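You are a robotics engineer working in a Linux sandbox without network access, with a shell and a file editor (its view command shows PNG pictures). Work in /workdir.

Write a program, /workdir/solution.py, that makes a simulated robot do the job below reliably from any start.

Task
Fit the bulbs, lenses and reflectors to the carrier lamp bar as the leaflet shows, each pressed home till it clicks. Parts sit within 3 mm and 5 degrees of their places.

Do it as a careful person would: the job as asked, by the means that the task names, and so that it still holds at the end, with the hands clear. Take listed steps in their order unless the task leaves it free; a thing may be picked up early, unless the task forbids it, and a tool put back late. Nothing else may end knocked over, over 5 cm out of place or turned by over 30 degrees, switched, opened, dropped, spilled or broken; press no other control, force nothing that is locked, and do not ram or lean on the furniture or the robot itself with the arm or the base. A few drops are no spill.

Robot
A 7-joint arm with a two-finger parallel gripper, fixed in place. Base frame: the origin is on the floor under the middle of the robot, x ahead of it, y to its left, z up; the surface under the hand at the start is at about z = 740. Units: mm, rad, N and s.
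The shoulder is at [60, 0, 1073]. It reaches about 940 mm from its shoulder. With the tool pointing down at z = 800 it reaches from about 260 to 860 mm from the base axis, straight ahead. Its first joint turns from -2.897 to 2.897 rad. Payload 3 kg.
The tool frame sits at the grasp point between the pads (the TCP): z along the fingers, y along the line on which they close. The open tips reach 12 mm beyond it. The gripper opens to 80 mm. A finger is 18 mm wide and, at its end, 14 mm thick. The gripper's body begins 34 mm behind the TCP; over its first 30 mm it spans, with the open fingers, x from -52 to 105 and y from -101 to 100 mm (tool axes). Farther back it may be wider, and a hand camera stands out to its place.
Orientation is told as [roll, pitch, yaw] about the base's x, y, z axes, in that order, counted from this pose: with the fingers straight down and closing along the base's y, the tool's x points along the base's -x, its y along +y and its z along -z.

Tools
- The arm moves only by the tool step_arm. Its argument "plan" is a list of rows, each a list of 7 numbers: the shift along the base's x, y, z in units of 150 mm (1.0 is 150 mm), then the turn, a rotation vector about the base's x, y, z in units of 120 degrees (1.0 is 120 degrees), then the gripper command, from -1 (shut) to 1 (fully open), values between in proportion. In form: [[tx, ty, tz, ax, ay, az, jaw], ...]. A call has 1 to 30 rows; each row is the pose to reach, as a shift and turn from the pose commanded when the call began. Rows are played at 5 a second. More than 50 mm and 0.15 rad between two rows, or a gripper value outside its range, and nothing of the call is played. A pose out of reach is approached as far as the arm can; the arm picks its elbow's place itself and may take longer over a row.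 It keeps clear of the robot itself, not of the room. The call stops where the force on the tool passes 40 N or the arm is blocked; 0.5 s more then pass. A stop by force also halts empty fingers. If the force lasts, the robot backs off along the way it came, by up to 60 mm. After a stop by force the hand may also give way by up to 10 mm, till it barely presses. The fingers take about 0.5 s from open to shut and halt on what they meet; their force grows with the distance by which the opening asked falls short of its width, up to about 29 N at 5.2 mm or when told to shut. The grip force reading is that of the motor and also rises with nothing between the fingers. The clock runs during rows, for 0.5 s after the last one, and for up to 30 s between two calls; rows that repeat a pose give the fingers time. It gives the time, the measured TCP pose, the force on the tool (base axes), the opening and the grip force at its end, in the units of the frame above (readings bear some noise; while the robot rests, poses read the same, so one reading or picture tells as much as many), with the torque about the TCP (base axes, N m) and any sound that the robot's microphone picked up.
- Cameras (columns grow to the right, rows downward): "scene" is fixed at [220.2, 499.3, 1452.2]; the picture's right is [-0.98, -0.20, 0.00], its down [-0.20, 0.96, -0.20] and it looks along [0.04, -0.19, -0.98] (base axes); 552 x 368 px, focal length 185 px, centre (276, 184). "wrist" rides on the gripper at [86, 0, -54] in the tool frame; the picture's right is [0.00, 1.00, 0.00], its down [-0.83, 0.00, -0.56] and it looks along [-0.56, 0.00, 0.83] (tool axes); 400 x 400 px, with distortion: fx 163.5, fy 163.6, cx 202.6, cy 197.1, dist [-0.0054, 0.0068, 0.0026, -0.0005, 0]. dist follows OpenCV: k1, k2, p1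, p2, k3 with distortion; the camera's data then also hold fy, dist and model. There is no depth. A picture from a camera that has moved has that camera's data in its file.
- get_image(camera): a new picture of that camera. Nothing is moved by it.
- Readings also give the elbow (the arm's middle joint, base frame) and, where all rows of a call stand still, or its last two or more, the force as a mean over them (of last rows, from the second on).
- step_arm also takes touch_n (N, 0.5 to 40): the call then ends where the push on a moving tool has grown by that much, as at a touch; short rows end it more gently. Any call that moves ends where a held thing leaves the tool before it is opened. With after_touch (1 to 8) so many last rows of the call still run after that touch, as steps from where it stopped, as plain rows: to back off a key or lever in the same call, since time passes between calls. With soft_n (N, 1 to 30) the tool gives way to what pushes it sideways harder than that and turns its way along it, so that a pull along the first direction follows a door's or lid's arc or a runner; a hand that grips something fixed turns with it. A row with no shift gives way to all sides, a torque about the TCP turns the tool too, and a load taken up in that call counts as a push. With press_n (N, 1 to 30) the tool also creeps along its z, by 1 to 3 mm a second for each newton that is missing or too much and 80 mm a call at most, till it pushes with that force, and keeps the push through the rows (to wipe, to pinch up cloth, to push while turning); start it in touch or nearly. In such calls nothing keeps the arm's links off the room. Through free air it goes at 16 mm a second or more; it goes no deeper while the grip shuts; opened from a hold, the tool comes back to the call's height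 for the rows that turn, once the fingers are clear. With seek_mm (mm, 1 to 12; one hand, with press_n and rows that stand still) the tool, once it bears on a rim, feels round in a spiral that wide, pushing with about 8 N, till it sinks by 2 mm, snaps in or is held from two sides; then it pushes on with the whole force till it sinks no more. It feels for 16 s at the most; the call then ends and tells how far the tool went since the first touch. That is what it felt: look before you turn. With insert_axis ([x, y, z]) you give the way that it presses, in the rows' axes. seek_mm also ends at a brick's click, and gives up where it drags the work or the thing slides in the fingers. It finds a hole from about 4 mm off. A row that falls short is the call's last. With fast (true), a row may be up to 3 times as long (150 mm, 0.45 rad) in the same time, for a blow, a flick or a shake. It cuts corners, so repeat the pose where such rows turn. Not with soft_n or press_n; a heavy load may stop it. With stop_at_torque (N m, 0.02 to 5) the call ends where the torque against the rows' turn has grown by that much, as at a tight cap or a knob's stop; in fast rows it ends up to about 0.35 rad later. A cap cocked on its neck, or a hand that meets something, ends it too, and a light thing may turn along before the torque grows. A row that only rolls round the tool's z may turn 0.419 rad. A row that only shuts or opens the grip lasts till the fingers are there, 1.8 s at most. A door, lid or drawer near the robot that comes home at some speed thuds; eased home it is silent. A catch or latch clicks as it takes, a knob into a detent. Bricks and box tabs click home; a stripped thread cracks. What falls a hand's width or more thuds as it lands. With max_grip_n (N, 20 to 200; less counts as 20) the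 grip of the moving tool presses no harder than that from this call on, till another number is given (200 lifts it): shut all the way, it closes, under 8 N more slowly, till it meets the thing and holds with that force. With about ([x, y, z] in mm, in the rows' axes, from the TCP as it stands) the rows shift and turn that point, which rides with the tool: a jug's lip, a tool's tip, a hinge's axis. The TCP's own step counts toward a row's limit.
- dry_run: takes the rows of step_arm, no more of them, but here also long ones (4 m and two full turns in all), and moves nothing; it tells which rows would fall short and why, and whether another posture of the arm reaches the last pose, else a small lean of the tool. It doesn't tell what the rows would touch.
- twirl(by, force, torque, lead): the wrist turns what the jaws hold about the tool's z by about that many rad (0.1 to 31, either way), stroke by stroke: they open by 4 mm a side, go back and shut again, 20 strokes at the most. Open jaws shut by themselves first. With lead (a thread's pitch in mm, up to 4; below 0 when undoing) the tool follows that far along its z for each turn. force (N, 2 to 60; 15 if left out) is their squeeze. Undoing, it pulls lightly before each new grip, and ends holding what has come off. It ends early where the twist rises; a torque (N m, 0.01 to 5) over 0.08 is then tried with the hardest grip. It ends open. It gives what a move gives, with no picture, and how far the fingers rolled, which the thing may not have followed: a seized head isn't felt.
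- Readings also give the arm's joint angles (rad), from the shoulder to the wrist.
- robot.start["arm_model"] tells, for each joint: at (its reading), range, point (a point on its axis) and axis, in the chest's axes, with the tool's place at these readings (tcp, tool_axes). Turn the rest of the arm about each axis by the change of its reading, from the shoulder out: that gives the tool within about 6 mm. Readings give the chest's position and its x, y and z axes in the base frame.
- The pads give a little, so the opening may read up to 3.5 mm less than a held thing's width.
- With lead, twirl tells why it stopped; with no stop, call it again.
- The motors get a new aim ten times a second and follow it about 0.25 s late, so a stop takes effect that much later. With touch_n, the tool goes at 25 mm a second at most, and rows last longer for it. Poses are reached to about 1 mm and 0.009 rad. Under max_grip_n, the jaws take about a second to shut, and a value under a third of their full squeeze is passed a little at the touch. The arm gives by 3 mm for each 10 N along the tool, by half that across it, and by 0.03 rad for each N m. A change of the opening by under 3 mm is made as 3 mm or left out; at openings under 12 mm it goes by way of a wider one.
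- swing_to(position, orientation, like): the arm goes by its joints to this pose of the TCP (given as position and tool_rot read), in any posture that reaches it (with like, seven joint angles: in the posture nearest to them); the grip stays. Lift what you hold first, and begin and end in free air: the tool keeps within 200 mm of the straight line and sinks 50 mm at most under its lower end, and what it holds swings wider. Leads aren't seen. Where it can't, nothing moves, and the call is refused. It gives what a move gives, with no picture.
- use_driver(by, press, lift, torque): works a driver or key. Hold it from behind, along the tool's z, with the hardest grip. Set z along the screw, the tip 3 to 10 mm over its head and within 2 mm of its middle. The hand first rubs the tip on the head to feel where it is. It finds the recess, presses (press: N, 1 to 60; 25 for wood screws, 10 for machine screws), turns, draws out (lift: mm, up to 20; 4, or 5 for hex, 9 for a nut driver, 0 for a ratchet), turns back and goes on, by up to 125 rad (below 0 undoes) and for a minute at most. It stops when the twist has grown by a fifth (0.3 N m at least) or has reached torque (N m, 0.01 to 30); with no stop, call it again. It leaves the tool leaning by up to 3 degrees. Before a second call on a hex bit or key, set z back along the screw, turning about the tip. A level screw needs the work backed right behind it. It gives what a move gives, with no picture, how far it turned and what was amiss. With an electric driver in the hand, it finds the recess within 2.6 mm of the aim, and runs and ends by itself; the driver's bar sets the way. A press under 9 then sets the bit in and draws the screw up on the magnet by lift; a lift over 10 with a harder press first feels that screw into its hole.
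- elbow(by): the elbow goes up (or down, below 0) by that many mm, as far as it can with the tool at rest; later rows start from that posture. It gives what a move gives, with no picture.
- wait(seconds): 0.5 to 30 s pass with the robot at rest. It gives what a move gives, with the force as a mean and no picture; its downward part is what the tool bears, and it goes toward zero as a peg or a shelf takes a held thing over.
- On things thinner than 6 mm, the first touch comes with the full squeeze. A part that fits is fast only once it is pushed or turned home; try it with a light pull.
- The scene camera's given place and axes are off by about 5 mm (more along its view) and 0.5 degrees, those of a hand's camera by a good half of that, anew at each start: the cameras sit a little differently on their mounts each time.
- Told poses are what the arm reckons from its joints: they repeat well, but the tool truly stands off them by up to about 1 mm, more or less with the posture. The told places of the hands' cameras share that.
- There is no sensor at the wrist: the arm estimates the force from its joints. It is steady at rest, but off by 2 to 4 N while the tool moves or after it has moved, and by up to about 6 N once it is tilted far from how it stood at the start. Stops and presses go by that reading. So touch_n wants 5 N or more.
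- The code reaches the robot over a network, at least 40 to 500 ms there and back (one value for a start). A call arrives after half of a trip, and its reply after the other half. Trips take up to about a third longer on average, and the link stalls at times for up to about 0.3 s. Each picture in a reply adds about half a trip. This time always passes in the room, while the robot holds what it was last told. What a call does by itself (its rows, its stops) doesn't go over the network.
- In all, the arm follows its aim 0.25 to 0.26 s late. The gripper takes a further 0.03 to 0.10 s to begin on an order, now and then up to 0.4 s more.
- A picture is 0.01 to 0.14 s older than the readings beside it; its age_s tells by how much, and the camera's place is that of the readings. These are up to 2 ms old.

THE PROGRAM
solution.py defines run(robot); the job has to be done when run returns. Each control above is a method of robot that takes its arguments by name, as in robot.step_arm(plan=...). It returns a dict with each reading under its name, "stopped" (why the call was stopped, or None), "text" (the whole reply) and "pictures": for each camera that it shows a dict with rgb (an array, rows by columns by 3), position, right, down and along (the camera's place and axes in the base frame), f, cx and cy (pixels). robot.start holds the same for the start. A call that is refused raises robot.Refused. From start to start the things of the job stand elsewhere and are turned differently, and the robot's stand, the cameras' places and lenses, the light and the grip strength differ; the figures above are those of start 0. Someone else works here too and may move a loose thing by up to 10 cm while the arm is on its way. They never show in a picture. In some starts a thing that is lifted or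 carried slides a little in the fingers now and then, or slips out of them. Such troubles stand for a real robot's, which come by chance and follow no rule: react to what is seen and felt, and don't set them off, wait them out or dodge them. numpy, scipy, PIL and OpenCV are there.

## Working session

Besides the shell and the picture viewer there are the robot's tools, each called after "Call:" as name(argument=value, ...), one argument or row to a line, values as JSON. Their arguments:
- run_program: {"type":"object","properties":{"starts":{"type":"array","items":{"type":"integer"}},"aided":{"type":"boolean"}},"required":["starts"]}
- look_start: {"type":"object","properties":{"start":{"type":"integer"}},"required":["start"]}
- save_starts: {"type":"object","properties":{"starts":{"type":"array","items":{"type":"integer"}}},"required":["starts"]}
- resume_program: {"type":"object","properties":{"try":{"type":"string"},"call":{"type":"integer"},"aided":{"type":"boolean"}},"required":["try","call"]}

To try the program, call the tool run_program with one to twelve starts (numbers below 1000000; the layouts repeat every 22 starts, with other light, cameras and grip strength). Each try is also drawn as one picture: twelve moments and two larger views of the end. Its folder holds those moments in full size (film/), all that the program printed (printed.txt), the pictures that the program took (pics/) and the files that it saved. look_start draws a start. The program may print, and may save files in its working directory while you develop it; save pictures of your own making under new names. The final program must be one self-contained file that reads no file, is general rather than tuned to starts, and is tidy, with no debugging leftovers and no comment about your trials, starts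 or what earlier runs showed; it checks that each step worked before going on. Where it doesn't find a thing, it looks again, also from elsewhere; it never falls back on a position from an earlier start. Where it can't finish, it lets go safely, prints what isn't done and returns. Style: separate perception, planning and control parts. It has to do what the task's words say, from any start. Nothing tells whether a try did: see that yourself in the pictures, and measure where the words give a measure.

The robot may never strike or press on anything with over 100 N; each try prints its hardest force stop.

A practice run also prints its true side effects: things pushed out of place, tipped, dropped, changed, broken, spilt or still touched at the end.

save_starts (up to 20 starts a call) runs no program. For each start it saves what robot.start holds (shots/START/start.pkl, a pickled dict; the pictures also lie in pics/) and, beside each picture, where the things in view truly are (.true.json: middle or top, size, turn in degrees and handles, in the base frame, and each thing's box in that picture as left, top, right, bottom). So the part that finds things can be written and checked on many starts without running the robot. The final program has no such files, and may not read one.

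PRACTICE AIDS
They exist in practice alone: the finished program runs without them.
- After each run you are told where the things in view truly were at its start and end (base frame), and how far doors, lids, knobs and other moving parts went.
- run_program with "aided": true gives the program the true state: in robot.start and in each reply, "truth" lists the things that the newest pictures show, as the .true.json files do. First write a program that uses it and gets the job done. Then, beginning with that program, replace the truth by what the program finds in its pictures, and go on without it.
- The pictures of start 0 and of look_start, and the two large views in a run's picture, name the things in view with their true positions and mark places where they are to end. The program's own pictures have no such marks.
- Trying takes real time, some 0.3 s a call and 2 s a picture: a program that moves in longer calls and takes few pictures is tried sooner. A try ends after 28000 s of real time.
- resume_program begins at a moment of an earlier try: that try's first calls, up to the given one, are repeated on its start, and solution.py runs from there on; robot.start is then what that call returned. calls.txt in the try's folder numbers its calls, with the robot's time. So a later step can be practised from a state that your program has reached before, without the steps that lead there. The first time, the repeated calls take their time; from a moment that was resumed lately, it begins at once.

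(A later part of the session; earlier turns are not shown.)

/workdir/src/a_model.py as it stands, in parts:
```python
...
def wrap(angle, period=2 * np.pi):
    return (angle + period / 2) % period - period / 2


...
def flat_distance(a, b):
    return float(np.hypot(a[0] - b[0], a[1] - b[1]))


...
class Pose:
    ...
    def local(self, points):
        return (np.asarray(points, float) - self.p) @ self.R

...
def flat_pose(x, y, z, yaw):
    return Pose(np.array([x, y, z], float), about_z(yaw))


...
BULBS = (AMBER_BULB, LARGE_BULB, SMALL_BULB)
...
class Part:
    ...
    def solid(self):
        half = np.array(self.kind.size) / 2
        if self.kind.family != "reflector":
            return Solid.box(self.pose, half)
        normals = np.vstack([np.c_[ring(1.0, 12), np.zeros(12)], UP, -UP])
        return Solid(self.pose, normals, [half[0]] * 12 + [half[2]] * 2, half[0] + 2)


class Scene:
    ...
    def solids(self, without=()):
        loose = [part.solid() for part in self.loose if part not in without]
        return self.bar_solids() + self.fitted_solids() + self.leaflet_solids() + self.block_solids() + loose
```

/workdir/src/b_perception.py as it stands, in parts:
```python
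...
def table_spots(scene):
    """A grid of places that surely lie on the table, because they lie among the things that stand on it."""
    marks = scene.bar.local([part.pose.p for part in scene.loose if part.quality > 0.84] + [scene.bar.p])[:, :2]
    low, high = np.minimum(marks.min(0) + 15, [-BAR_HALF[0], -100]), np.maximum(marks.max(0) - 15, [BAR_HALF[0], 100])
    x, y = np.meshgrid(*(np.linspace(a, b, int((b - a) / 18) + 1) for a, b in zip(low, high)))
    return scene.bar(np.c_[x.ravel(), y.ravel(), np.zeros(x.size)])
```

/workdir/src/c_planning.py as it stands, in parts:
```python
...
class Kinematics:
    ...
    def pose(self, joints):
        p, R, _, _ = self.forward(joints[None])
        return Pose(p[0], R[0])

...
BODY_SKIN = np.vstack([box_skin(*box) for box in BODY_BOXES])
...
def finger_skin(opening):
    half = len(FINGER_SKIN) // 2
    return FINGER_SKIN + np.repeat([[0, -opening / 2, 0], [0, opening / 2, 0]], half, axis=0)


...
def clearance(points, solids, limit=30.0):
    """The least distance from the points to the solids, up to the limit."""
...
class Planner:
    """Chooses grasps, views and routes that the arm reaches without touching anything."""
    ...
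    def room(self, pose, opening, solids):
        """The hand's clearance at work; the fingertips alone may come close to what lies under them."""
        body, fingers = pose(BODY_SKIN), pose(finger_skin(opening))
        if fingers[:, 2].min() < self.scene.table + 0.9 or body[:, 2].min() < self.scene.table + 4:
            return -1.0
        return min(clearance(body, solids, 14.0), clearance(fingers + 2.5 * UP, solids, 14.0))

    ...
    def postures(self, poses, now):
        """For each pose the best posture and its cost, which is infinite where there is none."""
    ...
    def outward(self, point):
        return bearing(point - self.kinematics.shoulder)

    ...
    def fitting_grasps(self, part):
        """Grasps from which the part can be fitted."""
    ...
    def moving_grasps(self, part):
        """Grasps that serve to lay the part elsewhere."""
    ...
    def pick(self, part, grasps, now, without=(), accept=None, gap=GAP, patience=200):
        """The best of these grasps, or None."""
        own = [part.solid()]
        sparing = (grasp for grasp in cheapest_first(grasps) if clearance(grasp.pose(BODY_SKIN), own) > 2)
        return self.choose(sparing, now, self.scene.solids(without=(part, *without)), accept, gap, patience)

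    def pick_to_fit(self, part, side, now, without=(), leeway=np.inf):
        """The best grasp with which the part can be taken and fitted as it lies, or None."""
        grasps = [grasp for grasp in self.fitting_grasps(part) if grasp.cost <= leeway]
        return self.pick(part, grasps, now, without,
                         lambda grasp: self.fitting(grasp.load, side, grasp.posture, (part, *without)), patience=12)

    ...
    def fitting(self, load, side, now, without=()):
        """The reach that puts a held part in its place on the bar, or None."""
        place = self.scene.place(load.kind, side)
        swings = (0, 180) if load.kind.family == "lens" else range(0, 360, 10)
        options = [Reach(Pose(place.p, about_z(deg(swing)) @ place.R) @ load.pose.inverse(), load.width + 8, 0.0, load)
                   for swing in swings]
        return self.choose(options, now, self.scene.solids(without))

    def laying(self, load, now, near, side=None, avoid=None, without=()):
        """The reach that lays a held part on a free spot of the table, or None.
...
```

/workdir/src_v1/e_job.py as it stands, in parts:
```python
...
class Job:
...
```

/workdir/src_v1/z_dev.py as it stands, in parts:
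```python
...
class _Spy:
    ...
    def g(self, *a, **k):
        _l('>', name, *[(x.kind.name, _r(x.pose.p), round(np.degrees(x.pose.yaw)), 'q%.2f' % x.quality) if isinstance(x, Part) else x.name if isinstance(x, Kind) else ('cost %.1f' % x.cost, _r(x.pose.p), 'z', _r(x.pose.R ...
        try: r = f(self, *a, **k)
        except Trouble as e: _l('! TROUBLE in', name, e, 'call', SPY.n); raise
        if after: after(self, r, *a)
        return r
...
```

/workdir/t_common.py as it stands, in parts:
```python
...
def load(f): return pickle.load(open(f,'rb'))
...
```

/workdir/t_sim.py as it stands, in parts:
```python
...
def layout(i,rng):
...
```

```bash
cd /workdir; sed -n 1,300p src/b_perception.py
```

```text
# ======================================================================================
# Perception
# ======================================================================================

class View:
    """A picture with its camera's model and its colours as seen against the table's wood."""

    WOOD = np.array([0.2, 0.33, 4.75])

    def __init__(self, picture, hand=None, opening=80.0):
        self.rgb = np.asarray(picture["rgb"], np.float32)
        self.told = Pose(np.array(picture["position"], float),
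                         np.array([picture["right"], picture["down"], picture["along"]], float).T)
        self.camera, self.hand, self.opening = self.told, hand, opening
        self.focal = np.array([picture["f"], picture.get("fy", picture["f"])], float)
        self.centre = np.array([picture["cx"], picture["cy"]], float)
        self.distortion = np.array(picture.get("dist", np.zeros(5)), float)
        self.free = np.ones(self.rgb.shape[:2], bool)
        self._sort_colours()
        self.mount(np.zeros(6))

    def mounted(self, error):
        """The camera's pose, given its mounting error: a shift and a turn in its own axes."""
        return self.told @ Pose(error[:3], turn(error[3:]))

    def mount(self, error):
        """Take up the mounting error, and mark the pixels that the hand itself hides."""
        self.camera = self.mounted(error)
        if self.hand is None:
            return self
        hidden = np.zeros(self.free.shape, np.uint8)
        for box in finger_boxes(self.opening):
            outline = cv2.convexHull(self.project(self.hand(box_corners(*box))).astype(np.float32))
            cv2.fillConvexPoly(hidden, np.round(outline).astype(np.int32), 1)
        hidden[int(self.project(self.hand([26.0, 0.0, -34.0]))[1]) - 6:] = 1
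        self.free = cv2.dilate(hidden, np.ones((7, 7), np.uint8)) == 0
        return self

    def _sort_colours(self):
        red, green, blue = np.log(cv2.GaussianBlur(self.rgb, (0, 0), 0.6) + 4).transpose(2, 0, 1)
        self.grey = cv2.GaussianBlur(self.rgb.mean(2), (0, 0), 0.6)
        tones = np.dstack([red - green, green - blue, np.log(self.grey + 4)])
        woody = np.all(abs(tones - self.WOOD) < [0.17, 0.15, 0.9], axis=2)
        wood = np.median(tones[woody], axis=0) if woody.mean() > 0.1 else self.WOOD
        self.redness, self.yellowness, self.lightness = (tones - wood).astype(np.float32).transpose(2, 0, 1)
        warmth = self.redness + self.yellowness
        shade = np.clip(-self.lightness, 0.0, 1.9)
        vivid = ramp(warmth - shade * (0.2 + 0.17 * shade), 0.4, 0.85)     # wood looks warmer in the shade
        ambery = ramp(self.yellowness / np.maximum(warmth, 0.1), 0.15, 0.4)
        neutral = ramp(-warmth, 0.12, 0.32)
        dark = ramp(-self.lightness, 0.7, 1.3)
        white = neutral * ramp(self.lightness, -0.35, 0.05)
        narrow_dark = ramp(cv2.morphologyEx(self.lightness, cv2.MORPH_BLACKHAT, np.ones((11, 11), np.uint8)), 0.2, 0.7)
        glare = np.maximum(ramp(-self.yellowness, 0.1, 0.2) * ramp(self.lightness, -0.5, -0.1),
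                           ramp(self.lightness, 0.25, 0.4))
        self.share = {"red": vivid * (1 - ambery), "amber": vivid * ambery, "white": white, "dark": dark * (1 - vivid),
                      "cap": np.maximum(narrow_dark, neutral - white), "glare": glare * (1 - vivid),
                      "wood": (1 - vivid) * (1 - neutral) * (1 - dark) * ramp(self.yellowness, -0.17, -0.09)}

    def project(self, points, camera=None):
        local = (camera or self.camera).local(points)
        depth = np.maximum(local[..., 2], 1.0)
        x, y = np.clip(local[..., 0] / depth, -2.5, 2.5), np.clip(local[..., 1] / depth, -2.5, 2.5)
        k1, k2, p1, p2, k3 = self.distortion
        r2 = x * x + y * y
        radial = 1 + r2 * (k1 + r2 * (k2 + r2 * k3))
        bent = np.stack([x * radial + 2 * p1 * x * y + p2 * (r2 + 2 * x * x),
                         y * radial + p1 * (r2 + 2 * y * y) + 2 * p2 * x * y], axis=-1)
        return bent * self.focal + self.centre

    def rays(self, pixels):
        matrix = np.array([[self.focal[0], 0, self.centre[0]], [0, self.focal[1], self.centre[1]], [0, 0, 1]])
        ideal = cv2.undistortPoints(np.asarray(pixels, float).reshape(-1, 1, 2), matrix, self.distortion)[:, 0]
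        return np.c_[ideal, np.ones(len(ideal))] @ self.camera.R.T

    def on_plane(self, pixels, height):
        """Where the rays of these pixels meet the level plane at this height."""
        rays = self.rays(pixels)
        return self.camera.p + rays * ((height - self.camera.p[2]) / np.minimum(rays[:, 2], -1e-3))[:, None]

    def showing(self, solids, margin=2.0):
        """The pixels whose rays meet one of these solids, each grown by the margin."""
        rows, columns = np.mgrid[0.5:self.free.shape[0]:2, 0.5:self.free.shape[1]:2]
        rays = self.rays(np.c_[columns.ravel(), rows.ravel()])
        met = np.zeros(len(rays), bool)
        for solid in solids:
            rate = solid.normals @ rays.T + 1e-12
            length = (solid.offsets + margin - solid.normals @ self.camera.p)[:, None] / rate
            met |= np.where(rate < 0, length, 0).max(0) < np.where(rate > 0, length, np.inf).min(0)
        return np.kron(met.reshape(rows.shape), np.ones((2, 2), bool))

    def sample(self, image, points):
        """The image's values at these places, and whether each place is in sight."""
        pixels = self.project(points).astype(np.float32)
        grid = pixels.reshape(-1, pixels.shape[-2], 2)
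        values, free = (cv2.remap(np.asarray(layer, np.float32), grid, None, cv2.INTER_LINEAR).reshape(pixels.shape[:-1])
                        for layer in (image, self.free))
        return values, (free > 0.99) & (self.camera.local(points)[..., 2] > 20)

    def detail(self, point):
        """Pixels per mm at this place."""
        return float(self.focal[0] / np.linalg.norm(point - self.camera.p))


class PlanView:
    """A level square grid, onto which the pictures of several views are laid."""

    def __init__(self, frame, half, cell):
        self.frame, self.cell = frame, cell
        self.x, self.y = (np.arange(-h, h + 0.01, cell) for h in half)
        self.points = frame(np.dstack([*np.meshgrid(self.x, self.y), np.zeros((len(self.y), len(self.x)))]))

    def blend(self, views, layer, sharpness=0.0):
        """The mean of the views' layers, the nearer views weighing more; 0 where none sees."""
        total, weights = 0.0, 1e-12
        for view in views:
            values, seen = view.sample(layer(view), self.points)
            weight = seen * (400 / np.linalg.norm(self.points - view.camera.p, axis=2)) ** sharpness
            total, weights = total + weight * values, weights + weight
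        return (total / weights).astype(np.float32)

    def match(self, layers, pattern, radius, step):
        """Per cell, the best score and yaw of a pattern; pattern(x, y) gives a weight for each layer."""
        span = np.arange(-int(radius / self.cell), int(radius / self.cell) + 1) * self.cell
        x, y = np.meshgrid(span, span)
        angles = np.arange(0, np.pi, step)
        best, best_yaw = np.full(layers[0].shape, -np.inf), np.zeros(layers[0].shape)
        for angle in angles:
            c, s = np.cos(angle), np.sin(angle)
            score = sum(cv2.filter2D(layer, -1, weights.astype(np.float32), borderType=cv2.BORDER_CONSTANT)
                        for layer, weights in zip(layers, pattern(c * x + s * y, c * y - s * x)))
            best_yaw[score > best] = angle + self.frame.yaw
            best = np.maximum(best, score)
        return best, best_yaw


def evenly(region):
    return region / max(region.sum(), 1)


# ---- The bar --------------------------------------------------------------------------

def spot_bar(views, table, least, near=None):
    """The bar's rough pose, as a dark strip with a white label on wood; None if it isn't seen."""
    def pattern(x, y):
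        def within(half_x, half_y):
            return (abs(x) < half_x) & (abs(y) < half_y)
        label, body = within(*LABEL_HALF), within(*BAR_HALF)
        border = within(BAR_HALF[0] + 35, BAR_HALF[1] + 35) & ~within(BAR_HALF[0] + 5, BAR_HALF[1] + 10)
        return 0.4 * evenly(body & ~label), 0.3 * evenly(label), 0.3 * evenly(border)

    middle, half, cell = ((0.0, 0.0), (1100, 1100), 7.0) if near is None else (near.p[:2], (480, 480), 4.0)
    plan = PlanView(flat_pose(*middle, table + BAR_TOP, 0.0), half, cell)
    layers = [plan.blend(views, lambda view: 2 * view.share[name] - 1, 3) for name in ("dark", "white", "wood")]
    score, yaw = plan.match(layers, pattern, 335, deg(2))
    at = np.unravel_index(score.argmax(), score.shape)
    return flat_pose(*plan.points[at][:2], table, yaw[at]) if score[at] > least else None


def right_way_round(views, bar):
    """The bar's pose with x running from left to right: the label's red line is its lower one."""
    x, y = np.meshgrid(np.linspace(-45, 45, 46), np.linspace(3, 17, 8))
    redness = []
    for side in (-1, 1):
        samples = [view.sample(view.redness, bar(np.dstack([x, side * y, 0 * x + BAR_TOP]))) for view in views]
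        redness.append(np.concatenate([values[seen] for values, seen in samples]).mean())
    return bar if redness[0] > redness[1] else Pose(bar.p, bar.R @ about_z(np.pi))


def bar_edges(eye, covered):
    """Points on the bar's edges as seen from eye, in the bar's frame.

    Gives the points, their outward normals and 1 or -1 for a lighter or darker inside.
    Where parts may already cover the plates, only the label and the outline are used.
    """
    edges = []

    def rectangle(x0, x1, half_y, z, contrast, count, all_round=False):
        corners = np.array([[x0, -half_y, z], [x1, -half_y, z], [x1, half_y, z], [x0, half_y, z]])
        for a, b in zip(corners, np.roll(corners, -1, axis=0)):
            normal = np.cross(b - a, UP) / np.linalg.norm(b - a)
            if all_round or (eye - a) @ normal < 0:
                edges.extend((a + t * (b - a), normal, contrast) for t in np.linspace(0.08, 0.92, count))

    rectangle(-LABEL_HALF[0], LABEL_HALF[0], LABEL_HALF[1], BAR_TOP, 1, 20, all_round=True)
    rectangle(1 - BAR_HALF[0], BAR_HALF[0] - 1, BAR_HALF[1] - 0.4, BAR_TOP - 1.7, -1, 30)
    for side in () if covered else (-1, 1):
        for plate in PLATES:
            rectangle(*sorted(side * x for x in plate), PLATE_HALF_WIDTH, PLATE_TOP, 1, 10)
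        for kind, (nx, ny) in itertools.product(BULBS, ring(1.0)):
            normal, middle = np.array([nx, ny, 0.0]), np.array([side * kind.station, 0.0, 0.0])
            height = PLATE_TOP if (eye - middle) @ normal > SOCKET_RADIUS else SOCKET_TOP
            edges.append((middle + SOCKET_RADIUS * normal + height * UP, normal, -1))
    points, normals, contrast = (np.array(column) for column in zip(*edges))
    return points + PRINT_RISE * UP, normals, contrast


def find_edges(view, camera, points, normals, contrast, reach):
    """Look up to reach pixels across each model edge for the step in brightness."""
    pixels = view.project(points, camera)
    along = view.project(points + 0.1 * np.cross(normals, UP), camera) - pixels
    along /= np.linalg.norm(along, axis=1)[:, None] + 1e-9
    across = along[:, ::-1] * [1, -1]
    across *= np.sign(((view.project(points + 0.1 * normals, camera) - pixels) * across).sum(1))[:, None]
    offsets = np.arange(-reach - 1, reach + 1.01, 0.25)
    lines = pixels[:, None] + offsets[None, :, None] * across[:, None]
    profile = sum(map_coordinates(view.grey, (lines + k * along[:, None]).T[::-1], order=1).T for k in (-1, 0, 1)) / 3
    step, offsets = (profile[:, :-8] - profile[:, 8:]) * contrast[:, None], offsets[4:-4]
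    peak, height = step.argmax(1), step.max(1)
    weight = np.maximum(step - 0.6 * height[:, None], 0) * (abs(offsets - offsets[peak][:, None]) < 2)
    found = pixels + ((weight * offsets).sum(1) / (weight.sum(1) + 1e-9))[:, None] * across
    clear = map_coordinates(view.free.astype(np.float32), lines.T[::-1], order=0).min(0) > 0
    return found, across, clear & (height > 10) & (peak > 0) & (peak < len(offsets) - 1)


def fit_bar(views, bar, mount, calibrate=False, covered=False):
    """Fit the bar's pose to its edges; with calibrate, also the table's height and the camera's mount.

    Gives the pose, the mounting error and the number of edge points that agree with them.
    """
    lever = np.array([1, 1, 1, 200, 200, 200])
    slack = np.r_[30, 30, 10 if calibrate else 0.05, 30, np.full(6, 8 if calibrate else 0.01), 0.5,
                  np.full(3 * len(views), 1.0 if len(views) > 1 else 0.05)]

    def unpack(x):
        error = mount + x[4:10] / lever
        cameras = [view.mounted(error).shifted(shift) for view, shift in zip(views, x[11:].reshape(-1, 3))]
        return flat_pose(*(bar.p + x[:3]), bar.yaw + x[3] / 200), error, cameras

    def misses(x):
        pose, _, cameras = unpack(x)
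        return np.concatenate([((view.project(pose(points), camera) - found) * across).sum(1) + contrast * x[10]
                               for view, camera, (points, contrast, found, across) in zip(views, cameras, matches)])

    x = np.zeros(len(slack))
    for reach in (8, 5, 3, 2):
        pose, _, cameras = unpack(x)
        matches = []
        for view, camera in zip(views, cameras):
            points, normals, contrast = bar_edges(pose.local(camera.p), covered)
            found, across, good = find_edges(view, camera, pose(points), normals @ pose.R.T, contrast, reach)
            matches.append((points[good], contrast[good], found[good], across[good]))
        x = solve(misses, x, slack, scale=max(0.3, reach / 6))
    return *unpack(x)[:2], int((abs(misses(x)) < 0.7).sum())


def follow_bar(view, scene):
    """The bar's pose in one view of all of it, with whatever is fitted; None if it isn't seen well."""
    def fit_from(start):
        view.mount(scene.mount).free &= ~view.showing(scene.fitted_solids(start), 3.0)
        bar, _, agreeing = fit_bar([view], start, scene.mount, covered=True)
        view.mount(scene.mount)
        return bar if agreeing >= 70 else None

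    bar = fit_from(scene.bar)
    if bar is None and (rough := spot_bar([view], scene.table, 0.1, scene.bar)):
        bar = fit_from(flat_pose(*rough.p, scene.bar.yaw + wrap(rough.yaw - scene.bar.yaw, np.pi)))
    return bar


def solve(misses, x, slack, scale, rounds=4, probe=0.05):
    """Robust Gauss-Newton steps; slack tells how far each unknown may plausibly lie from 0."""
    for _ in range(rounds):
        miss = misses(x)
        slopes = np.array([misses(x + probe * unit) - miss for unit in np.eye(len(x))]).T / probe
        weighted = slopes.T / (1 + (miss / scale) ** 2)
        step = np.linalg.solve(weighted @ slopes + np.diag(slack ** -2.0), -weighted @ miss - x / slack ** 2)
        x = x + step
        if abs(step).max() < 0.02:
            break
    return x


# ---- The parts ------------------------------------------------------------------------

SURE = 0.68     # a find of this quality is taken for a part


def outside(corners, pixels):
    """How many pixels each pixel lies outside the hull of these corners; below 0 inside."""
    hull = corners[cv2.convexHull(corners.astype(np.float32), returnPoints=False)[:, 0]]
    normals = (np.roll(hull, -1, axis=0) - hull)[:, ::-1] * [1, -1]
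    normals /= np.linalg.norm(normals, axis=1)[:, None] + 1e-9
    return (pixels @ normals.T - (hull * normals).sum(1)).max(1)


class Outline:
    """Compares a part's model with the patch of a picture round it."""

    def __init__(self, view, kind, pose, hidden, margin):
        self.view, self.kind = view, kind
        corners = view.project(pose(np.vstack([kind.shell, *kind.cap])))
        low, high = corners.min(0) - margin, corners.max(0) + margin
        stride = max(1, int((high - low).max() / 70))
        columns, rows = np.mgrid[int(low[0]):int(high[0]) + 1:stride, int(low[1]):int(high[1]) + 1:stride].reshape(2, -1)
        self.pixels = np.c_[columns, rows].astype(float)
        at = np.clip(rows, 0, view.free.shape[0] - 1), np.clip(columns, 0, view.free.shape[1] - 1)
        self.seen = view.free[at] & ~hidden[at] & (at[0] == rows) & (at[1] == columns)
```

```bash
cd /workdir; sed -n 300,545p src/b_perception.py
```

```text
        self.seen = view.free[at] & ~hidden[at] & (at[0] == rows) & (at[1] == columns)
        self.colour, self.cap, self.wood = (view.share[name][at] for name in (kind.colour, "cap", "wood"))
        glare = view.share["glare"][at] if kind.colour != "white" else 0.0
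        self.weight = self.seen * (1 - glare)

    def draw(self, pose, bleed, soft):
        def covered(corners, grown):
            return 0.5 - 0.5 * np.tanh((outside(self.view.project(pose(corners)), self.pixels) - grown) / (2 * soft))
        shell = covered(self.kind.shell, bleed)
        if self.kind.family == "lens":
            # Its flanks mirror the table when seen at a slant; only the upper end surely shows its colour.
            corners = pose(self.kind.shell)
            corners[:, 2] = np.maximum(corners[:, 2], corners[:, 2].max() - 12)
            shell = np.clip(self.colour, covered(pose.local(corners), bleed), shell)
        return shell, np.max([0 * shell] + [covered(piece, 0.0) for piece in self.kind.cap], axis=0) * (1 - shell)

    def misses(self, pose, bleed=0.0, soft=0.5):
        shell, cap = self.draw(pose, bleed, soft)
        miss = (shell - self.colour) * self.weight
        if not self.kind.cap:
            return miss
        # A stem is dark or gleams white, as the light falls.
        stem = np.maximum(self.cap, self.colour if self.kind.colour == "white" else 1 - self.weight)
        return np.r_[miss * (1 - cap), 0.7 * (shell + cap - np.maximum(stem, self.colour)) * self.seen,
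                     0.7 * shell * self.cap * self.seen]

    def quality(self, pose):
        """The overlap of model and picture, lowered where the part is partly out of sight."""
        shell, cap = self.draw(pose, 0.0, 0.4)
        distance = outside(self.view.project(pose(self.kind.shell)), self.pixels)
        near = (distance < 5) * self.weight * (1 - cap)
        overlap = (np.minimum(shell, self.colour) * near).sum() / ((np.maximum(shell, self.colour) * near).sum() + 1e-9)
        return float(overlap * min(1.0, 1.15 * (shell * self.seen).sum() / (shell.sum() + 1e-9)))

    def wood_around(self, pose):
        distance = outside(self.view.project(pose(self.kind.shell)), self.pixels)
        around = (distance > 2) & self.seen
        return float(self.wood[around].mean()) if around.any() else 0.0


def fit_pose(view, kind, pose, hidden, moved, slack, stages=((10, 1.5), (5, 0.6))):
    """Fit the pose moved(pose, x) to the picture; gives a Part."""
    for margin, soft in stages:
        outline = Outline(view, kind, pose, hidden, margin)
        x = solve(lambda x: outline.misses(moved(pose, x[1:]), x[0], soft), np.zeros(1 + len(slack)),
                  np.r_[0.5, slack], scale=0.7, rounds=6)
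        pose = moved(pose, x[1:])
    return Part(kind, pose, outline.quality(pose), view.detail(pose.p))


def fit_part(view, kind, pose, hidden):
    """Fit a part that lies on a level surface."""
    def moved(pose, x):
        return Pose(pose.p + [x[0], x[1], 0.0], about_z(x[2] / 20) @ pose.R)
    return fit_pose(view, kind, pose, hidden, moved, [20, 20, 0.01 if kind.family == "reflector" else 20])


def guess_pose(view, kind, pixel, level, hidden):
    """A first pose for a part whose coloured piece shows round this pixel."""
    height = level + kind.size[2] / 2
    middle = (kind.shell.min(0) + kind.shell.max(0)) / 2
    spot = view.on_plane(pixel, height + middle[2])[0] - middle[2] * UP
    period = 2 * np.pi if kind.family == "bulb" else np.pi
    yaws = [0.0] if kind.family == "reflector" else np.arange(0, period, deg(15))
    poses = [Pose(spot - middle[0] * heading(yaw), about_z(yaw)) for yaw in yaws]
    outline = Outline(view, kind, poses[0], hidden, 6 + 0.6 * kind.size[0] * view.detail(spot))
    return min(poses, key=lambda pose: np.square(outline.misses(pose, soft=0.8)).sum()), outline


def blobs(view, colour, hidden):
    """The patches of a colour, largest first: (area, middle pixel, whether an edge of the view cuts it)."""
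    mask = ((view.share[colour] > 0.5) & view.free & ~hidden).astype(np.uint8)
    mask = cv2.morphologyEx(mask, cv2.MORPH_CLOSE, np.ones((3, 3), np.uint8))
    count, labels, stats, middles = cv2.connectedComponentsWithStats(mask)
    fringe = cv2.erode(view.free.astype(np.uint8), np.ones((5, 5), np.uint8), borderValue=0) == 0
    cut = np.bincount(labels[fringe], minlength=count) > 0.5 * np.sqrt(stats[:, cv2.CC_STAT_AREA])
    return sorted(zip(stats[1:, cv2.CC_STAT_AREA], middles[1:], cut[1:]), key=lambda blob: -blob[0])


def spot_parts(view, scene):
    """The loose parts that a view shows on the table."""
    on_bar, on_leaflet = view.showing(scene.bar_solids()), view.showing(scene.leaflet_solids(), 4.0)
    taken = view.showing(scene.fitted_solids(), 3.0)
    found = []
    for colour in ("red", "amber", "white"):
        hidden = taken | (on_bar | on_leaflet if colour == "white" else False)
        for area, pixel, cut in blobs(view, colour, hidden):
            spot = view.on_plane(pixel, scene.table + 15)[0]
            steep = view.camera.p[2] - spot[2] > 0.5 * flat_distance(view.camera.p, spot)
            if area < 8 or not steep or taken[int(pixel[1]), int(pixel[0])] or flat_distance(spot, scene.bar.p) > 750:
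                continue
            fits = []
            for kind in (kind for kind in KINDS if kind.colour == colour and not (cut and kind.family == "bulb")):
                expected = cv2.contourArea(cv2.convexHull(view.project(kind.shell + spot).astype(np.float32)))
                if 0.25 * expected < area < 2.5 * expected:
                    guess, outline = guess_pose(view, kind, pixel, scene.table, hidden)
                    if outline.wood_around(guess) > 0.2:
                        fits.append(fit_part(view, kind, guess, hidden))
            best = max(fits, key=lambda part: part.quality, default=None)
            if best is not None and best.quality > 0.45 and stands_free(view, scene, best, on_leaflet):
                found.append(replace(best, quality=min(best.quality, 0.55), detail=0.0) if cut else best)
                taken = taken | view.showing([best.solid()], 1.0)
    return found


def stands_free(view, scene, part, on_leaflet):
    """Whether a find stands on the table, and is no print or reflection on the bar or the leaflet."""
    foot = np.array([*part.pose.p[:2], scene.table])
    column, row = np.clip(view.project(foot), 0, np.array(on_leaflet.shape[::-1]) - 1).astype(int)
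    return not on_leaflet[row, column] and not np.all(np.abs(scene.bar.local(foot)[:2]) < BAR_HALF)


def merge_parts(finds):
    """One part for each spot: the find that was seen best."""
    parts = []
    for find in sorted(finds, key=lambda part: -part.merit):
        if all(flat_distance(find.pose.p, part.pose.p) > (find.kind.size[1] + part.kind.size[1]) / 2 for part in parts):
            parts.append(find)
    return parts


def update_parts(view, scene):
    """Bring the list of loose parts up to date with a view."""
    shown = []
    for find in spot_parts(view, scene):
        same = [part for part in scene.loose if part.kind.colour == find.kind.colour and part not in shown
                and flat_distance(part.pose.p, find.pose.p) < 0.8 * max(part.kind.size[1], find.kind.size[1])]
        if same:
            part = min(same, key=lambda part: flat_distance(part.pose.p, find.pose.p))
            moved = find.quality > 0.85 and flat_distance(part.pose.p, find.pose.p) > 4 + 4 / find.detail
            if find.quality > SURE and (moved or find.merit > part.merit):
                part.kind, part.pose, part.quality, part.detail = find.kind, find.pose, find.quality, find.detail
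            shown.append(part)
        elif find.quality > SURE:
            scene.loose.append(find)
            shown.append(find)
    scene.loose = [part for part in scene.loose if part in shown or not is_gone(view, scene, part)]


def colour_share(view, part, hidden):
    """How much of a part's outline shows its colour, and how much of it is in sight."""
    outline = Outline(view, part.kind, part.pose, hidden, 3)
    shell = outside(view.project(part.pose(part.kind.shell)), outline.pixels) < 0
    return (float((shell * outline.weight * outline.colour).sum() / ((shell * outline.weight).sum() + 1e-9)),
            float((shell * outline.seen).sum() / (shell.sum() + 1e-9)))


def is_gone(view, scene, part):
    """Whether a view shows clearly that the part is no longer where it was."""
    if view.detail(part.pose.p) < 0.4 or not view.sample(view.grey, part.pose.p[None])[1][0]:
        return False
    sight = np.linspace(part.pose.p, view.camera.p, 60)
    if any(solid.distance(sight).min() < 4 for solid in scene.solids(without=(part,))):
        return False
    share, seen = colour_share(view, part, ~view.free)
    return seen > 0.9 and share < 0.25


def has_moved(view, part):
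    """Whether a near view shows the part off its known pose; the more often that was wrong, the more it takes."""
    share, seen = colour_share(view, part, ~view.free)
    fit = fit_part(view, part.kind, part.pose, ~view.free)
    off = flat_distance(fit.pose.p, part.pose.p) + 0.4 * part.kind.size[0] * abs(wrap(fit.pose.yaw - part.pose.yaw))
    return seen > 0.3 and share < 0.5 - 0.15 * part.failures or fit.quality > 0.8 and off > 6 + 4 * part.failures


def ribs_across(view, part):
    """The pose of a square lens, turned so that its ribs run across it as they do on the bar."""
    x, y = np.meshgrid(*[np.arange(-20, 20.1, 0.5)] * 2)
    top, _ = view.sample(np.log(view.rgb[..., :2].sum(2) + 8), part.pose(np.dstack([x, y, 0 * x + part.kind.size[2] / 2])))
    waves = np.exp(2j * np.pi * x[0][:, None] / np.arange(4.5, 8.5, 0.1)) * np.hanning(len(x))[:, None]
    along, across = (abs(np.gradient(np.median(top, axis=axis)) @ waves).max() for axis in (0, 1))
    return part.pose if along > across else Pose(part.pose.p, about_z(np.pi / 2) @ part.pose.R)


# ---- The other things on the table ----------------------------------------------------

def spot_leaflet(views, scene):
    """The leaflet's front edge, where a wide white sheet meets the wood: (pose, half width) or None."""
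    border = []
    for view in views:
        white = (view.share["white"] > 0.5) & view.free & ~view.showing(scene.bar_solids(), 6.0)
        sheet = cv2.morphologyEx(white.astype(np.uint8), cv2.MORPH_CLOSE, np.ones((5, 5), np.uint8))
        sheet = cv2.morphologyEx(sheet, cv2.MORPH_OPEN, np.ones((7, 7), np.uint8))
        wood = cv2.dilate(((view.share["wood"] > 0.5) & view.free).astype(np.uint8), np.ones((7, 7), np.uint8))
        rows, columns = np.nonzero((sheet > cv2.erode(sheet, np.ones((3, 3), np.uint8))) & (wood > 0))
        if len(rows):
            border.append(view.on_plane(np.c_[columns, rows], scene.table))
    if not border:
        return None
    away = bearing(scene.bar.R[:, 1] * np.sign(scene.bar.R[:, 1] @ scene.bar.p)) - np.pi / 2
    frame = flat_pose(*scene.bar.p, away)
    points = np.vstack(border)
    x, y, _ = frame.local(points).T
    points = points[(abs(x) < 520) & (y > BAR_HALF[1]) & (y < 480)]
    best = np.zeros(0, bool), None
    for yaw in away + deg(np.arange(-40, 40.1, 1.0)):
        depth = flat_pose(*frame.p, yaw).local(points)[:, 1]
        for level in np.arange(0, 500, 4.0):
            on_line = abs(depth - level) < 4
            if on_line.sum() > best[0].sum():
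                best = on_line, yaw
    if best[0].sum() < 60:
        return None
    x, y, _ = flat_pose(*frame.p, best[1]).local(points[best[0]]).T
    slope, level = np.polyfit(x, y, 1)
    left, right = np.percentile(x, [0.5, 99.5])
    middle = (left + right) / 2
    half = LEAFLET_HALF_WIDTH + abs(LEAFLET_HALF_WIDTH - (right - left) / 2)
    return flat_pose(*frame.p, best[1]) @ flat_pose(middle, level + slope * middle, 0, np.arctan(slope)), float(half)


def spot_blocks(views, scene):
    """The poses of the wooden blocks: tinted bars with a row of three dark holes."""
    def pattern(x, y):
        def within(grown):
            return (abs(x) < BLOCK_SIZE[0] / 2 + grown) & (abs(y) < BLOCK_SIZE[1] / 2 + grown)
        from_hole = np.min([np.hypot(x - at, y) for at in (-BLOCK_PITCH, 0, BLOCK_PITCH)], axis=0)
        return (evenly(from_hole < 4.5) - evenly(within(-4) & (from_hole > 8)),
                evenly(within(-3) & (from_hole > 8)) - evenly(within(14) & ~within(5)))

    def on_table(view):
        return ~view.showing(scene.leaflet_solids() + scene.bar_solids()[:1], 1.0)

    plan = PlanView(scene.bar.shifted(BLOCK_SIZE[2] * UP), (560, 330), 2.5)
    dark = plan.blend(views, lambda view: ramp(-view.lightness, -0.3, 1.5) * on_table(view), 6)
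    tint = plan.blend(views, lambda view: ramp(view.yellowness + 0.5 * view.redness, 0, 0.25) * view.share["wood"], 6)
    score, yaw = plan.match([dark, 0.5 * tint], pattern, 90, deg(4))
    blocks = []
    while score.max() > 0.6 and len(blocks) < 4:
        at = np.unravel_index(score.argmax(), score.shape)
        blocks.append(flat_pose(*plan.points[at][:2], scene.table + BLOCK_SIZE[2] / 2, yaw[at]))
        score[Solid.box(blocks[-1], (BLOCK_SIZE[0] - 10, BLOCK_SIZE[1] - 2, 50)).distance(plan.points) < 0] = 0
    return blocks


def table_spots(scene):
    """A grid of places that surely lie on the table, because they lie among the things that stand on it."""
    marks = scene.bar.local([part.pose.p for part in scene.loose if part.quality > 0.84] + [scene.bar.p])[:, :2]
    low, high = np.minimum(marks.min(0) + 15, [-BAR_HALF[0], -100]), np.maximum(marks.max(0) - 15, [BAR_HALF[0], 100])
    x, y = np.meshgrid(*(np.linspace(a, b, int((b - a) / 18) + 1) for a, b in zip(low, high)))
    return scene.bar(np.c_[x.ravel(), y.ravel(), np.zeros(x.size)])
```

```bash
cd /workdir; export OMP_NUM_THREADS=1 OPENBLAS_NUM_THREADS=1; cat > t_dbg.py <<'E'
from t_sim import *
import cProfile,pstats
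seed=int(sys.argv[1])
rng=np.random.default_rng(seed); st=load('shots/0/start.pkl')
class R: start=st
job=Job(R); sc,fr=layout(seed,rng); job.scene=sc; pl=job.planner=Planner(job.kinematics,sc); arm=job.arm
sc.spots=table_spots(sc); print(len(sc.spots), fr.local(sc.spots).min(0), fr.local(sc.spots).max(0))
for p in sc.loose: print(p.kind.name, fr.local(p.pose.p).round())
for p in sc.loose:
    side=-1
    t=time.time(); g=pl.pick_to_fit(p,side,arm.joints); print(p.kind.name,'direct',bool(g),'%.1f'%(time.time()-t))
    if not g:
        t=time.time(); g=pl.pick(p,pl.moving_grasps(p),arm.joints); print('  move',g and g.cost,'%.1f'%(time.time()-t))
        if g:
            t=time.time(); l=pl.laying(g.load,g.posture,p.pose.p,None,None,(p,)); print('  lay',l and l.cost,'%.1f'%(time.time()-t))
            t=time.time(); l=pl.laying(g.load,g.posture,p.pose.p,side,None,(p,)); print('  lay side',l and l.cost,'%.1f'%(time.time()-t))
E
timeout 500 python t_dbg.py 0; cat lay.py
```

```text
1128 [-392.29350596 -194.30360723    0.        ] [446.03362133 233.1944802    0.        ]
large bulb [170.  88.  10.]
amber bulb [-162.   90.   10.]
small bulb [27. 79.  7.]
large bulb [-119. -209.   10.]
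amber bulb [239. 110.  10.]
reflector [-407.  -21.    6.]
red lens [-390. -139.   25.]
amber lens [-321.  144.   25.]
reflector [ 315. -141.    6.]
red lens [461.  85.  25.]
amber lens [288. 248.  25.]
small bulb [ -7. -75.   7.]
large bulb direct False 0.0
  move -0.041666666666666685 0.1
  lay -0.9449346601426418 0.1
  lay side None 2.1
amber bulb direct False 0.0
  move 3.6 0.3
  lay -0.6023329036743732 0.1
  lay side None 2.5
small bulb direct False 0.0
  move -0.4666666666666667 0.1
  lay -0.5127947437260804 0.1
  lay side None 2.3
large bulb direct False 0.0
  move -0.4666666666666667 0.1
  lay -1.422749705325614 0.1
  lay side None 1.8
amber bulb direct False 0.0
  move 2.1237942285813345 0.3
  lay -1.0793762805255582 0.1
  lay side None 2.0
reflector direct True 0.1
red lens direct True 0.1
amber lens direct False 0.0
  move 1.9468551778555563 0.1
  lay -0.24029925389059814 0.1
  lay side -0.24029925389059814 0.1
reflector direct True 0.1
red lens direct True 0.1
amber lens direct False 0.0
  move 2.533333333333333 0.2
  lay -0.5603161489127197 0.1
  lay side -0.5603161489127197 0.1
small bulb direct False 0.0
  move 2.061801696838366 0.2
  lay -0.6913103583712907 0.1
  lay side None 2.1
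import json,pickle,numpy as np
def things(i):
    t=json.load(open(f'shots/{i}/pics/000_scene.true.json'))['things']
    t2=json.load(open(f'shots/{i}/pics/000_wrist.true.json'))['things']
    for x in t2:
        if not any(y['name']==x['name'] and y['centre']==x['centre'] for y in t): t.append(x)
    return t
if __name__=='__main__':
  for i in list(range(10,25))+[32]:
    t=things(i)
    b=[x for x in t if x['name'].startswith('carrier')][0]
    a=np.radians([x for x in t if 'block' in x['name']][0]['yaw']); U=np.array([np.cos(a),np.sin(a)]);V=np.array([-U[1],U[0]])
    if V@b['centre'][:2]<0:U,V=-U,-V
    uv=lambda c:(round(U@c[:2]),round(V@c[:2]))
    print(i,'tab',round(np.degrees(a)),'bar',uv(b['centre']),b['yaw'],'blocks',[uv(x['centre']) for x in t if 'block' in x['name']], 'other',[(x['name'],uv(x['centre']),x['size'],x['yaw']) for x in t if not any(k in x['name'] for k in('bulb','lens','refl','carrier'))])
    print('     ',' '.join(f"{x['name'].split()[0][:2]}{x['name'].split()[1][:1]}{uv(x['centre'])}r{np.hypot(*x['centre'][:2]):.0f}" for x in t if 'block' not in x['name'] and 'carr' not in x['name'] and ' ' in x['name']))
  for i in range(40):
    for x in things(i):
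        if x['tilt'] not in (0,89,91) or x['name']=='leaflet': print(i,x)
```

```bash
cd /workdir; export OMP_NUM_THREADS=1 OPENBLAS_NUM_THREADS=1; cat > t_dbg.py <<'E'
from t_sim import *
seed=int(sys.argv[1])
rng=np.random.default_rng(seed); st=load('shots/0/start.pkl')
class R: start=st
job=Job(R); sc,fr=layout(seed,rng); job.scene=sc; pl=job.planner=Planner(job.kinematics,sc); arm=job.arm
sc.spots=table_spots(sc)
for k in BULBS:
    p=Part(k,fr@flat_pose(100,-150,k.size[2]/2,np.pi/2))
    for g in pl.fitting_grasps(p):
        b,f=g.pose(BODY_SKIN),g.pose(finger_skin(g.opening))
        print(k.name,g.cost,'z',g.pose.p[2]-740,'room',pl.room(g.pose,g.opening,[]),b[:,2].min()-740,f[:,2].min()-740,clearance(b,[p.solid()]),bool(pl.fitting(g.load,-1,arm.joints)))
E
timeout 500 python t_dbg.py 0; grep -n "def room" -A8 src_v1/c_planning.py;  grep -n "def grasp" -A22 src_v1/c_planning.py
```

```text
amber bulb 0.0 z 15.837065055395783 room 14.0 6.016172637152181 1.5 16.909470969827396 True
amber bulb 0.875 z 15.837065055395783 room 14.0 6.016172637152181 1.5 16.909470969827396 True
amber bulb 0.6666666666666666 z 15.99568901432417 room 14.0 11.045941546018298 1.5 18.612953467741477 True
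amber bulb 1.5416666666666665 z 15.99568901432417 room 14.0 11.045941546018298 1.5 18.612953467741477 True
amber bulb 1.3333333333333333 z 16.083691433476474 room 14.0 16.02920358722713 1.5 19.068734096540027 True
amber bulb 2.208333333333333 z 16.083691433476474 room 14.0 16.02920358722713 1.5 19.068734096540027 True
large bulb 0.0 z 15.837065055395783 room 14.0 6.016172637152181 1.5 16.909470969827396 True
large bulb 0.875 z 15.837065055395783 room 14.0 6.016172637152181 1.5 16.909470969827396 True
large bulb 0.6666666666666666 z 15.99568901432417 room 14.0 11.045941546018298 1.5 18.612953467741477 True
large bulb 1.5416666666666665 z 15.99568901432417 room 14.0 11.045941546018298 1.5 18.612953467741477 True
large bulb 1.3333333333333333 z 16.083691433476474 room 14.0 16.02920358722713 1.5 19.068734096540027 True
large bulb 2.208333333333333 z 16.083691433476474 room 14.0 16.02920358722713 1.5 19.068734096540027 True
small bulb 0.0 z 15.837065055395783 room 14.0 6.016172637152181 1.5 23.709470969827407 True
small bulb 0.875 z 15.837065055395783 room 14.0 6.016172637152181 1.5 23.709470969827407 True
small bulb 0.6666666666666666 z 15.99568901432417 room 14.0 11.045941546018298 1.5 23.612953467741477 True
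small bulb 1.5416666666666665 z 15.99568901432417 room 14.0 11.045941546018298 1.5 23.612953467741477 True
small bulb 1.3333333333333333 z 16.083691433476474 room 14.0 16.02920358722713 1.5 25.494471918797558 True
small bulb 2.208333333333333 z 16.083691433476474 room 14.0 16.02920358722713 1.5 25.494471918797558 True
128:    def room(self, pose, opening, solids):
129-        """The hand's clearance at work; the fingertips alone may come close to what lies under them."""
130-        body, fingers = pose(BODY_SKIN), pose(finger_skin(opening))
131-        if fingers[:, 2].min() < self.scene.table + 0.9 or body[:, 2].min() < self.scene.table + 4:
132-            return -1.0
133-        return min(clearance(body, solids, 14.0), clearance(fingers + 2.5 * UP, solids, 14.0))
134-
135-    def arm_room(self, joints):
136-        """The clearance of wrist and forearm from the leaflet and from things as high as a fitted lens."""
--
188:        def rooms(joints):
189-            p, R, _, _ = self.kinematics.forward(joints)
190-            clouds = [skin @ facing.T + at for at, facing in zip(p, R)]
191-            return np.minimum(self.arm_room(joints) + 10, [
192-                min(clearance(cloud, solids), cloud[:, 2].min() - self.scene.table - self.CRUISE + 15) for cloud in clouds])
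193-
194-        def passable(a, b):
195-            joints = np.linspace(a, b, int(abs(b - a).max() / 0.05) + 3)
196-            p = self.kinematics.forward(joints)[0]
260:    def grasp(self, part, facing, along, height, width, cost, play):
261-        """A grasp with the TCP so far along the part and so high, or as low as the fingertips allow."""
262-        depth = -(FINGER_SKIN @ facing[2]).min()
263-        pose = Pose(np.array([*part.pose([along, 0, 0])[:2], self.scene.table + max(height, depth + 1.5)]), facing)
264-        # The closing pads turn the part square to them.
265-        squared = about_z(wrap(bearing(facing[:, 1]) - part.pose.yaw, np.pi / 2)) @ part.pose.R
266-        held = Pose(part.pose([along, 0, 0]) - along * squared[:, 0], squared)
267-        return Reach(pose, min(80.0, width + play), cost, Load(part.kind, pose.inverse() @ held, width))
268-
269-    def fitting_grasps(self, part):
270-        """Grasps from which the part can be fitted."""
271-        kind, yaw = part.kind, part.pose.yaw
272-        if kind.family == "bulb":
273-            # The hand leans over the glass, so that a quarter turn stands the bulb on its stem.
274-            along = (kind.shell[:, 0].min() + kind.shell[:, 0].max()) / 2 + 1
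275-            return [self.grasp(part, hand_axes(yaw, deg(pitch)), along, kind.size[2] / 2 + 7, kind.size[1],
276-                               abs(pitch - 49) / 6 + (18 - play) / 8, play)
277-                    for pitch, play in itertools.product((49, 45, 41), (18, 11))]
278-        if kind.family == "lens":
279-            return [self.grasp(part, hand_axes(yaw + swing, deg(pitch)), 0, height, kind.size[1],
280-                               abs(pitch) / 10 + (height - 36) / 20 + (24 - play) / 10, play)
281-                    for swing, pitch, height, play in itertools.product((0, np.pi), (0, -12, 12), (36, 45), (24, 12))]
282-        return [self.grasp(part, hand_axes(deg(swing)), 0, 13.5, kind.size[1], (20 - play) / 10, play)
```

```bash
cd /workdir; export OMP_NUM_THREADS=1 OPENBLAS_NUM_THREADS=1; cat > t_dbg.py <<'E'
from t_sim import *
seed=int(sys.argv[1])
rng=np.random.default_rng(seed); st=load('shots/0/start.pkl')
class R: start=st
job=Job(R); sc,fr=layout(seed,rng); job.scene=sc; pl=job.planner=Planner(job.kinematics,sc); arm=job.arm
sc.spots=table_spots(sc)
p=sc.loose[2]
g=pl.pick(p,pl.moving_grasps(p),arm.joints)
f=pl.pick_to_fit
def spy(part,side,now,without=(),leeway=np.inf):
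    r=f(part,side,now,without,leeway); gs=pl.fitting_grasps(part)[0]
    print(fr.local(part.pose.p).round(),'r',round(flat_distance(part.pose.p,[60,0])),round(np.degrees(wrap(part.pose.yaw-pl.outward(part.pose.p)))),pl.room(gs.pose,gs.opening,sc.solids(without)),pl.postures([gs.pose],now)[1],bool(r)); return r
pl.pick_to_fit=spy
l=pl.laying(g.load,g.posture,p.pose.p,-1,None,(p,))
E
timeout 500 python t_dbg.py 0 | head -30;  grep -n "def laying" -A32 src_v1/c_planning.py
```

```text
[-246. -176.    7.] r 570 30 7.763992886661413 [inf] False
[-246. -194.    7.] r 559 0 7.292261387317808 [inf] False
[-246. -194.    7.] r 559 30 11.125295255771675 [inf] False
[-246. -157.    7.] r 583 120 12.545124492846867 [inf] False
[-246. -176.    7.] r 570 120 14.0 [inf] False
[-246. -157.    7.] r 583 150 14.0 [inf] False
[-228. -139.    7.] r 582 60 10.804067616670295 [inf] False
[-246. -139.    7.] r 595 150 7.473826586357916 [inf] False
[-265. -194.    7.] r 573 -120 9.042672280774354 [inf] False
[-246. -176.    7.] r 570 150 9.581454932141526 [inf] False
[-246. -194.    7.] r 559 120 14.0 [inf] False
[-246. -139.    7.] r 595 120 7.693751504174088 [inf] False
[-265. -194.    7.] r 573 150 10.665690268185017 [inf] False
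[-283. -194.    7.] r 588 -120 14.0 [inf] False
[-228. -120.    7.] r 595 120 13.493204486116667 [inf] False
[-283. -194.    7.] r 588 150 14.0 [inf] False
[-228. -139.    7.] r 582 150 9.859708738131474 [inf] False
[-265. -120.    7.] r 621 180 9.247160526180608 [inf] False
[-283. -176.    7.] r 599 -120 11.915542153435467 [inf] False
[-246. -176.    7.] r 570 -150 7.076785301902589 [inf] False
[-265. -194.    7.] r 573 -150 14.0 [inf] False
[-246. -194.    7.] r 559 -150 7.197453221735259 [inf] False
[373. -27.   7.] r 544 -150 14.0 [inf] False
[-265. -194.    7.] r 573 -90 11.196483101743695 [inf] False
[391. -27.   7.] r 550 -150 14.0 [inf] False
[-283. -194.    7.] r 588 180 10.360031707063854 [inf] False
[-283. -176.    7.] r 599 -180 10.360031707063854 [inf] False
[-265. -176.    7.] r 585 -150 8.685489808609816 [inf] False
[-283. -157.    7.] r 610 180 9.88801394745525 [inf] False
[-283. -139.    7.] r 622 180 10.360031707063854 [inf] False
324:    def laying(self, load, now, near, avoid=None, without=()):
325-        """The reach that lays a held part on a free spot from which it can be fitted, or None.
326-
327-        With avoid, the part is cleared away instead: well off that place and off the bar.
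328-        """
329-        kind, solids = load.kind, self.scene.solids(without)
330-        plan, inside = self.scene.top
331-        spots = plan.points[::2, ::2][inside[::2, ::2] > kind.size[0] / 2 + 30] + kind.size[2] / 2 * UP
332-        radius = np.hypot(*(spots - self.kinematics.shoulder)[:, :2].T)
333-        free = np.min([solid.distance(spots) for solid in solids], axis=0) - kind.size[0] / 2
334-        cost = np.linalg.norm(spots - near, axis=1) / 150 + abs(radius - 580) / 120 - np.minimum(free, 70) / 25
335-        usable = (free > 18) & (radius > 400) & (radius < 740)
336-        if avoid is not None:
337-            usable &= (np.linalg.norm(spots - avoid, axis=1) > 190) & (self.scene.bar_solids()[0].distance(spots) > 90)
338-        parts = {}
339-        for i in np.flatnonzero(usable)[np.argsort(cost[usable])[:150]]:
340-            for swing in range(-135, 136, 45):
341-                part = Part(kind, Pose(spots[i], about_z(self.outward(spots[i]) + deg(swing))))
342-                parts[Reach(part.pose @ load.pose.inverse(), load.width + 12, cost[i], load)] = part
343-
344-        def handy(part):
345-            grasp = self.fitting_grasps(part)[0]
346-            return self.room(grasp.pose, grasp.opening, solids) > 10
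347-
348-        def ready(reach):
349-            part = Part(kind, reach.pose @ load.pose)
350-            return avoid is not None or self.pick(part, self.fitting_grasps(part), reach.posture, without) is not None
351-
352-        options = [reach for reach, part in parts.items() if kind.family != "bulb" or handy(part)]
353-        return self.choose(options, now, solids, ready)
354-
355-    def dragging(self, part, now):
356-        """The reach that sets the shut fingertips on a far lens, and the shift that brings it nearer; or None."""
```

```bash
cd /workdir; sed -n 135,183p src_v1/c_planning.py
```

```text
    def arm_room(self, joints):
        """The clearance of wrist and forearm from the leaflet and from things as high as a fitted lens."""
        p, R, points, _ = self.kinematics.forward(joints)
        balls = [(p - R[:, :, 2] * back, radius) for back, radius in ((130, 50), (180, 55), (240, 58))]
        balls += [(points[:, 4] + t * (points[:, 3] - points[:, 4]), radius)
                  for t, radius in ((0, 70), (0.25, 90), (0.6, 75), (1, 80))]
        room = np.min([middle[:, 2] - radius - self.scene.table - 55 for middle, radius in balls], axis=0)
        for solid, (middle, radius) in itertools.product(self.scene.leaflet_solids(), balls):
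            room = np.minimum(room, solid.distance(middle) - radius)
        return room

    def hover_over(self, pose, skin):
        """The lowest pose straight above from which the hand can travel."""
        points, solids = pose(skin), self.scene.solids()
        rise = max(0.0, self.scene.table + self.CRUISE + 4 - points[:, 2].min())
        while rise < 160 and clearance(points + rise * UP, solids) < 18:
            rise += 8
        return pose.shifted(rise * UP)

    def hand_skin(self, opening, load=None):
        return np.vstack([BODY_SKIN, finger_skin(opening)] + ([load.skin()] if load else []))

    def postures(self, poses, now):
        """For each pose the best posture and its cost, which is infinite where there is none."""
        p, R = np.array([pose.p for pose in poses]), np.array([pose.R for pose in poses])
        seeds = [self.kinematics.seeds(p, R, wrist) for wrist in ((0, 0.8), (1.7, 0.7), (-1.7, 0.7), (0, -0.3))]
        seeds.append(np.tile(now, (len(p), 1)))
        joints, reached = self.kinematics.solve(np.tile(p, (len(seeds), 1)), np.tile(R, (len(seeds), 1, 1)), np.vstack(seeds))
        cost = self.kinematics.strain(joints) + 0.25 * np.linalg.norm(joints - now, axis=1)
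        cost = np.where(reached & (self.arm_room(joints) > 5), cost, np.inf).reshape(len(seeds), -1)
        return joints.reshape(len(seeds), -1, 7)[cost.argmin(0), np.arange(len(p))], cost.min(0)

    def choose(self, options, now, solids, accept=None, batch=40):
        """The best of these reaches that is clear and within reach, with its hover pose; or None."""
        clear = (replace(option, cost=option.cost + 0.15 * (14 - room))
                 for option in sorted(options, key=lambda option: option.cost)
                 if (room := self.room(option.pose, option.opening, solids)) >= self.GAP)
        while some := list(itertools.islice(clear, batch)):
            joints, costs = self.postures([option.pose for option in some], now)
            for i in np.argsort(costs + [option.cost for option in some])[:np.isfinite(costs).sum()]:
                hover = self.hover_over(some[i].pose, self.hand_skin(some[i].opening, some[i].load))
                posture, reached = self.kinematics.solve(hover.p[None], hover.R[None], joints[i][None], 16)
                reach = replace(some[i], hover=hover, posture=posture[0])
                if reached[0] and (accept is None or accept(reach)):
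                    return reach
        return None

    # ---- Routes ----
```

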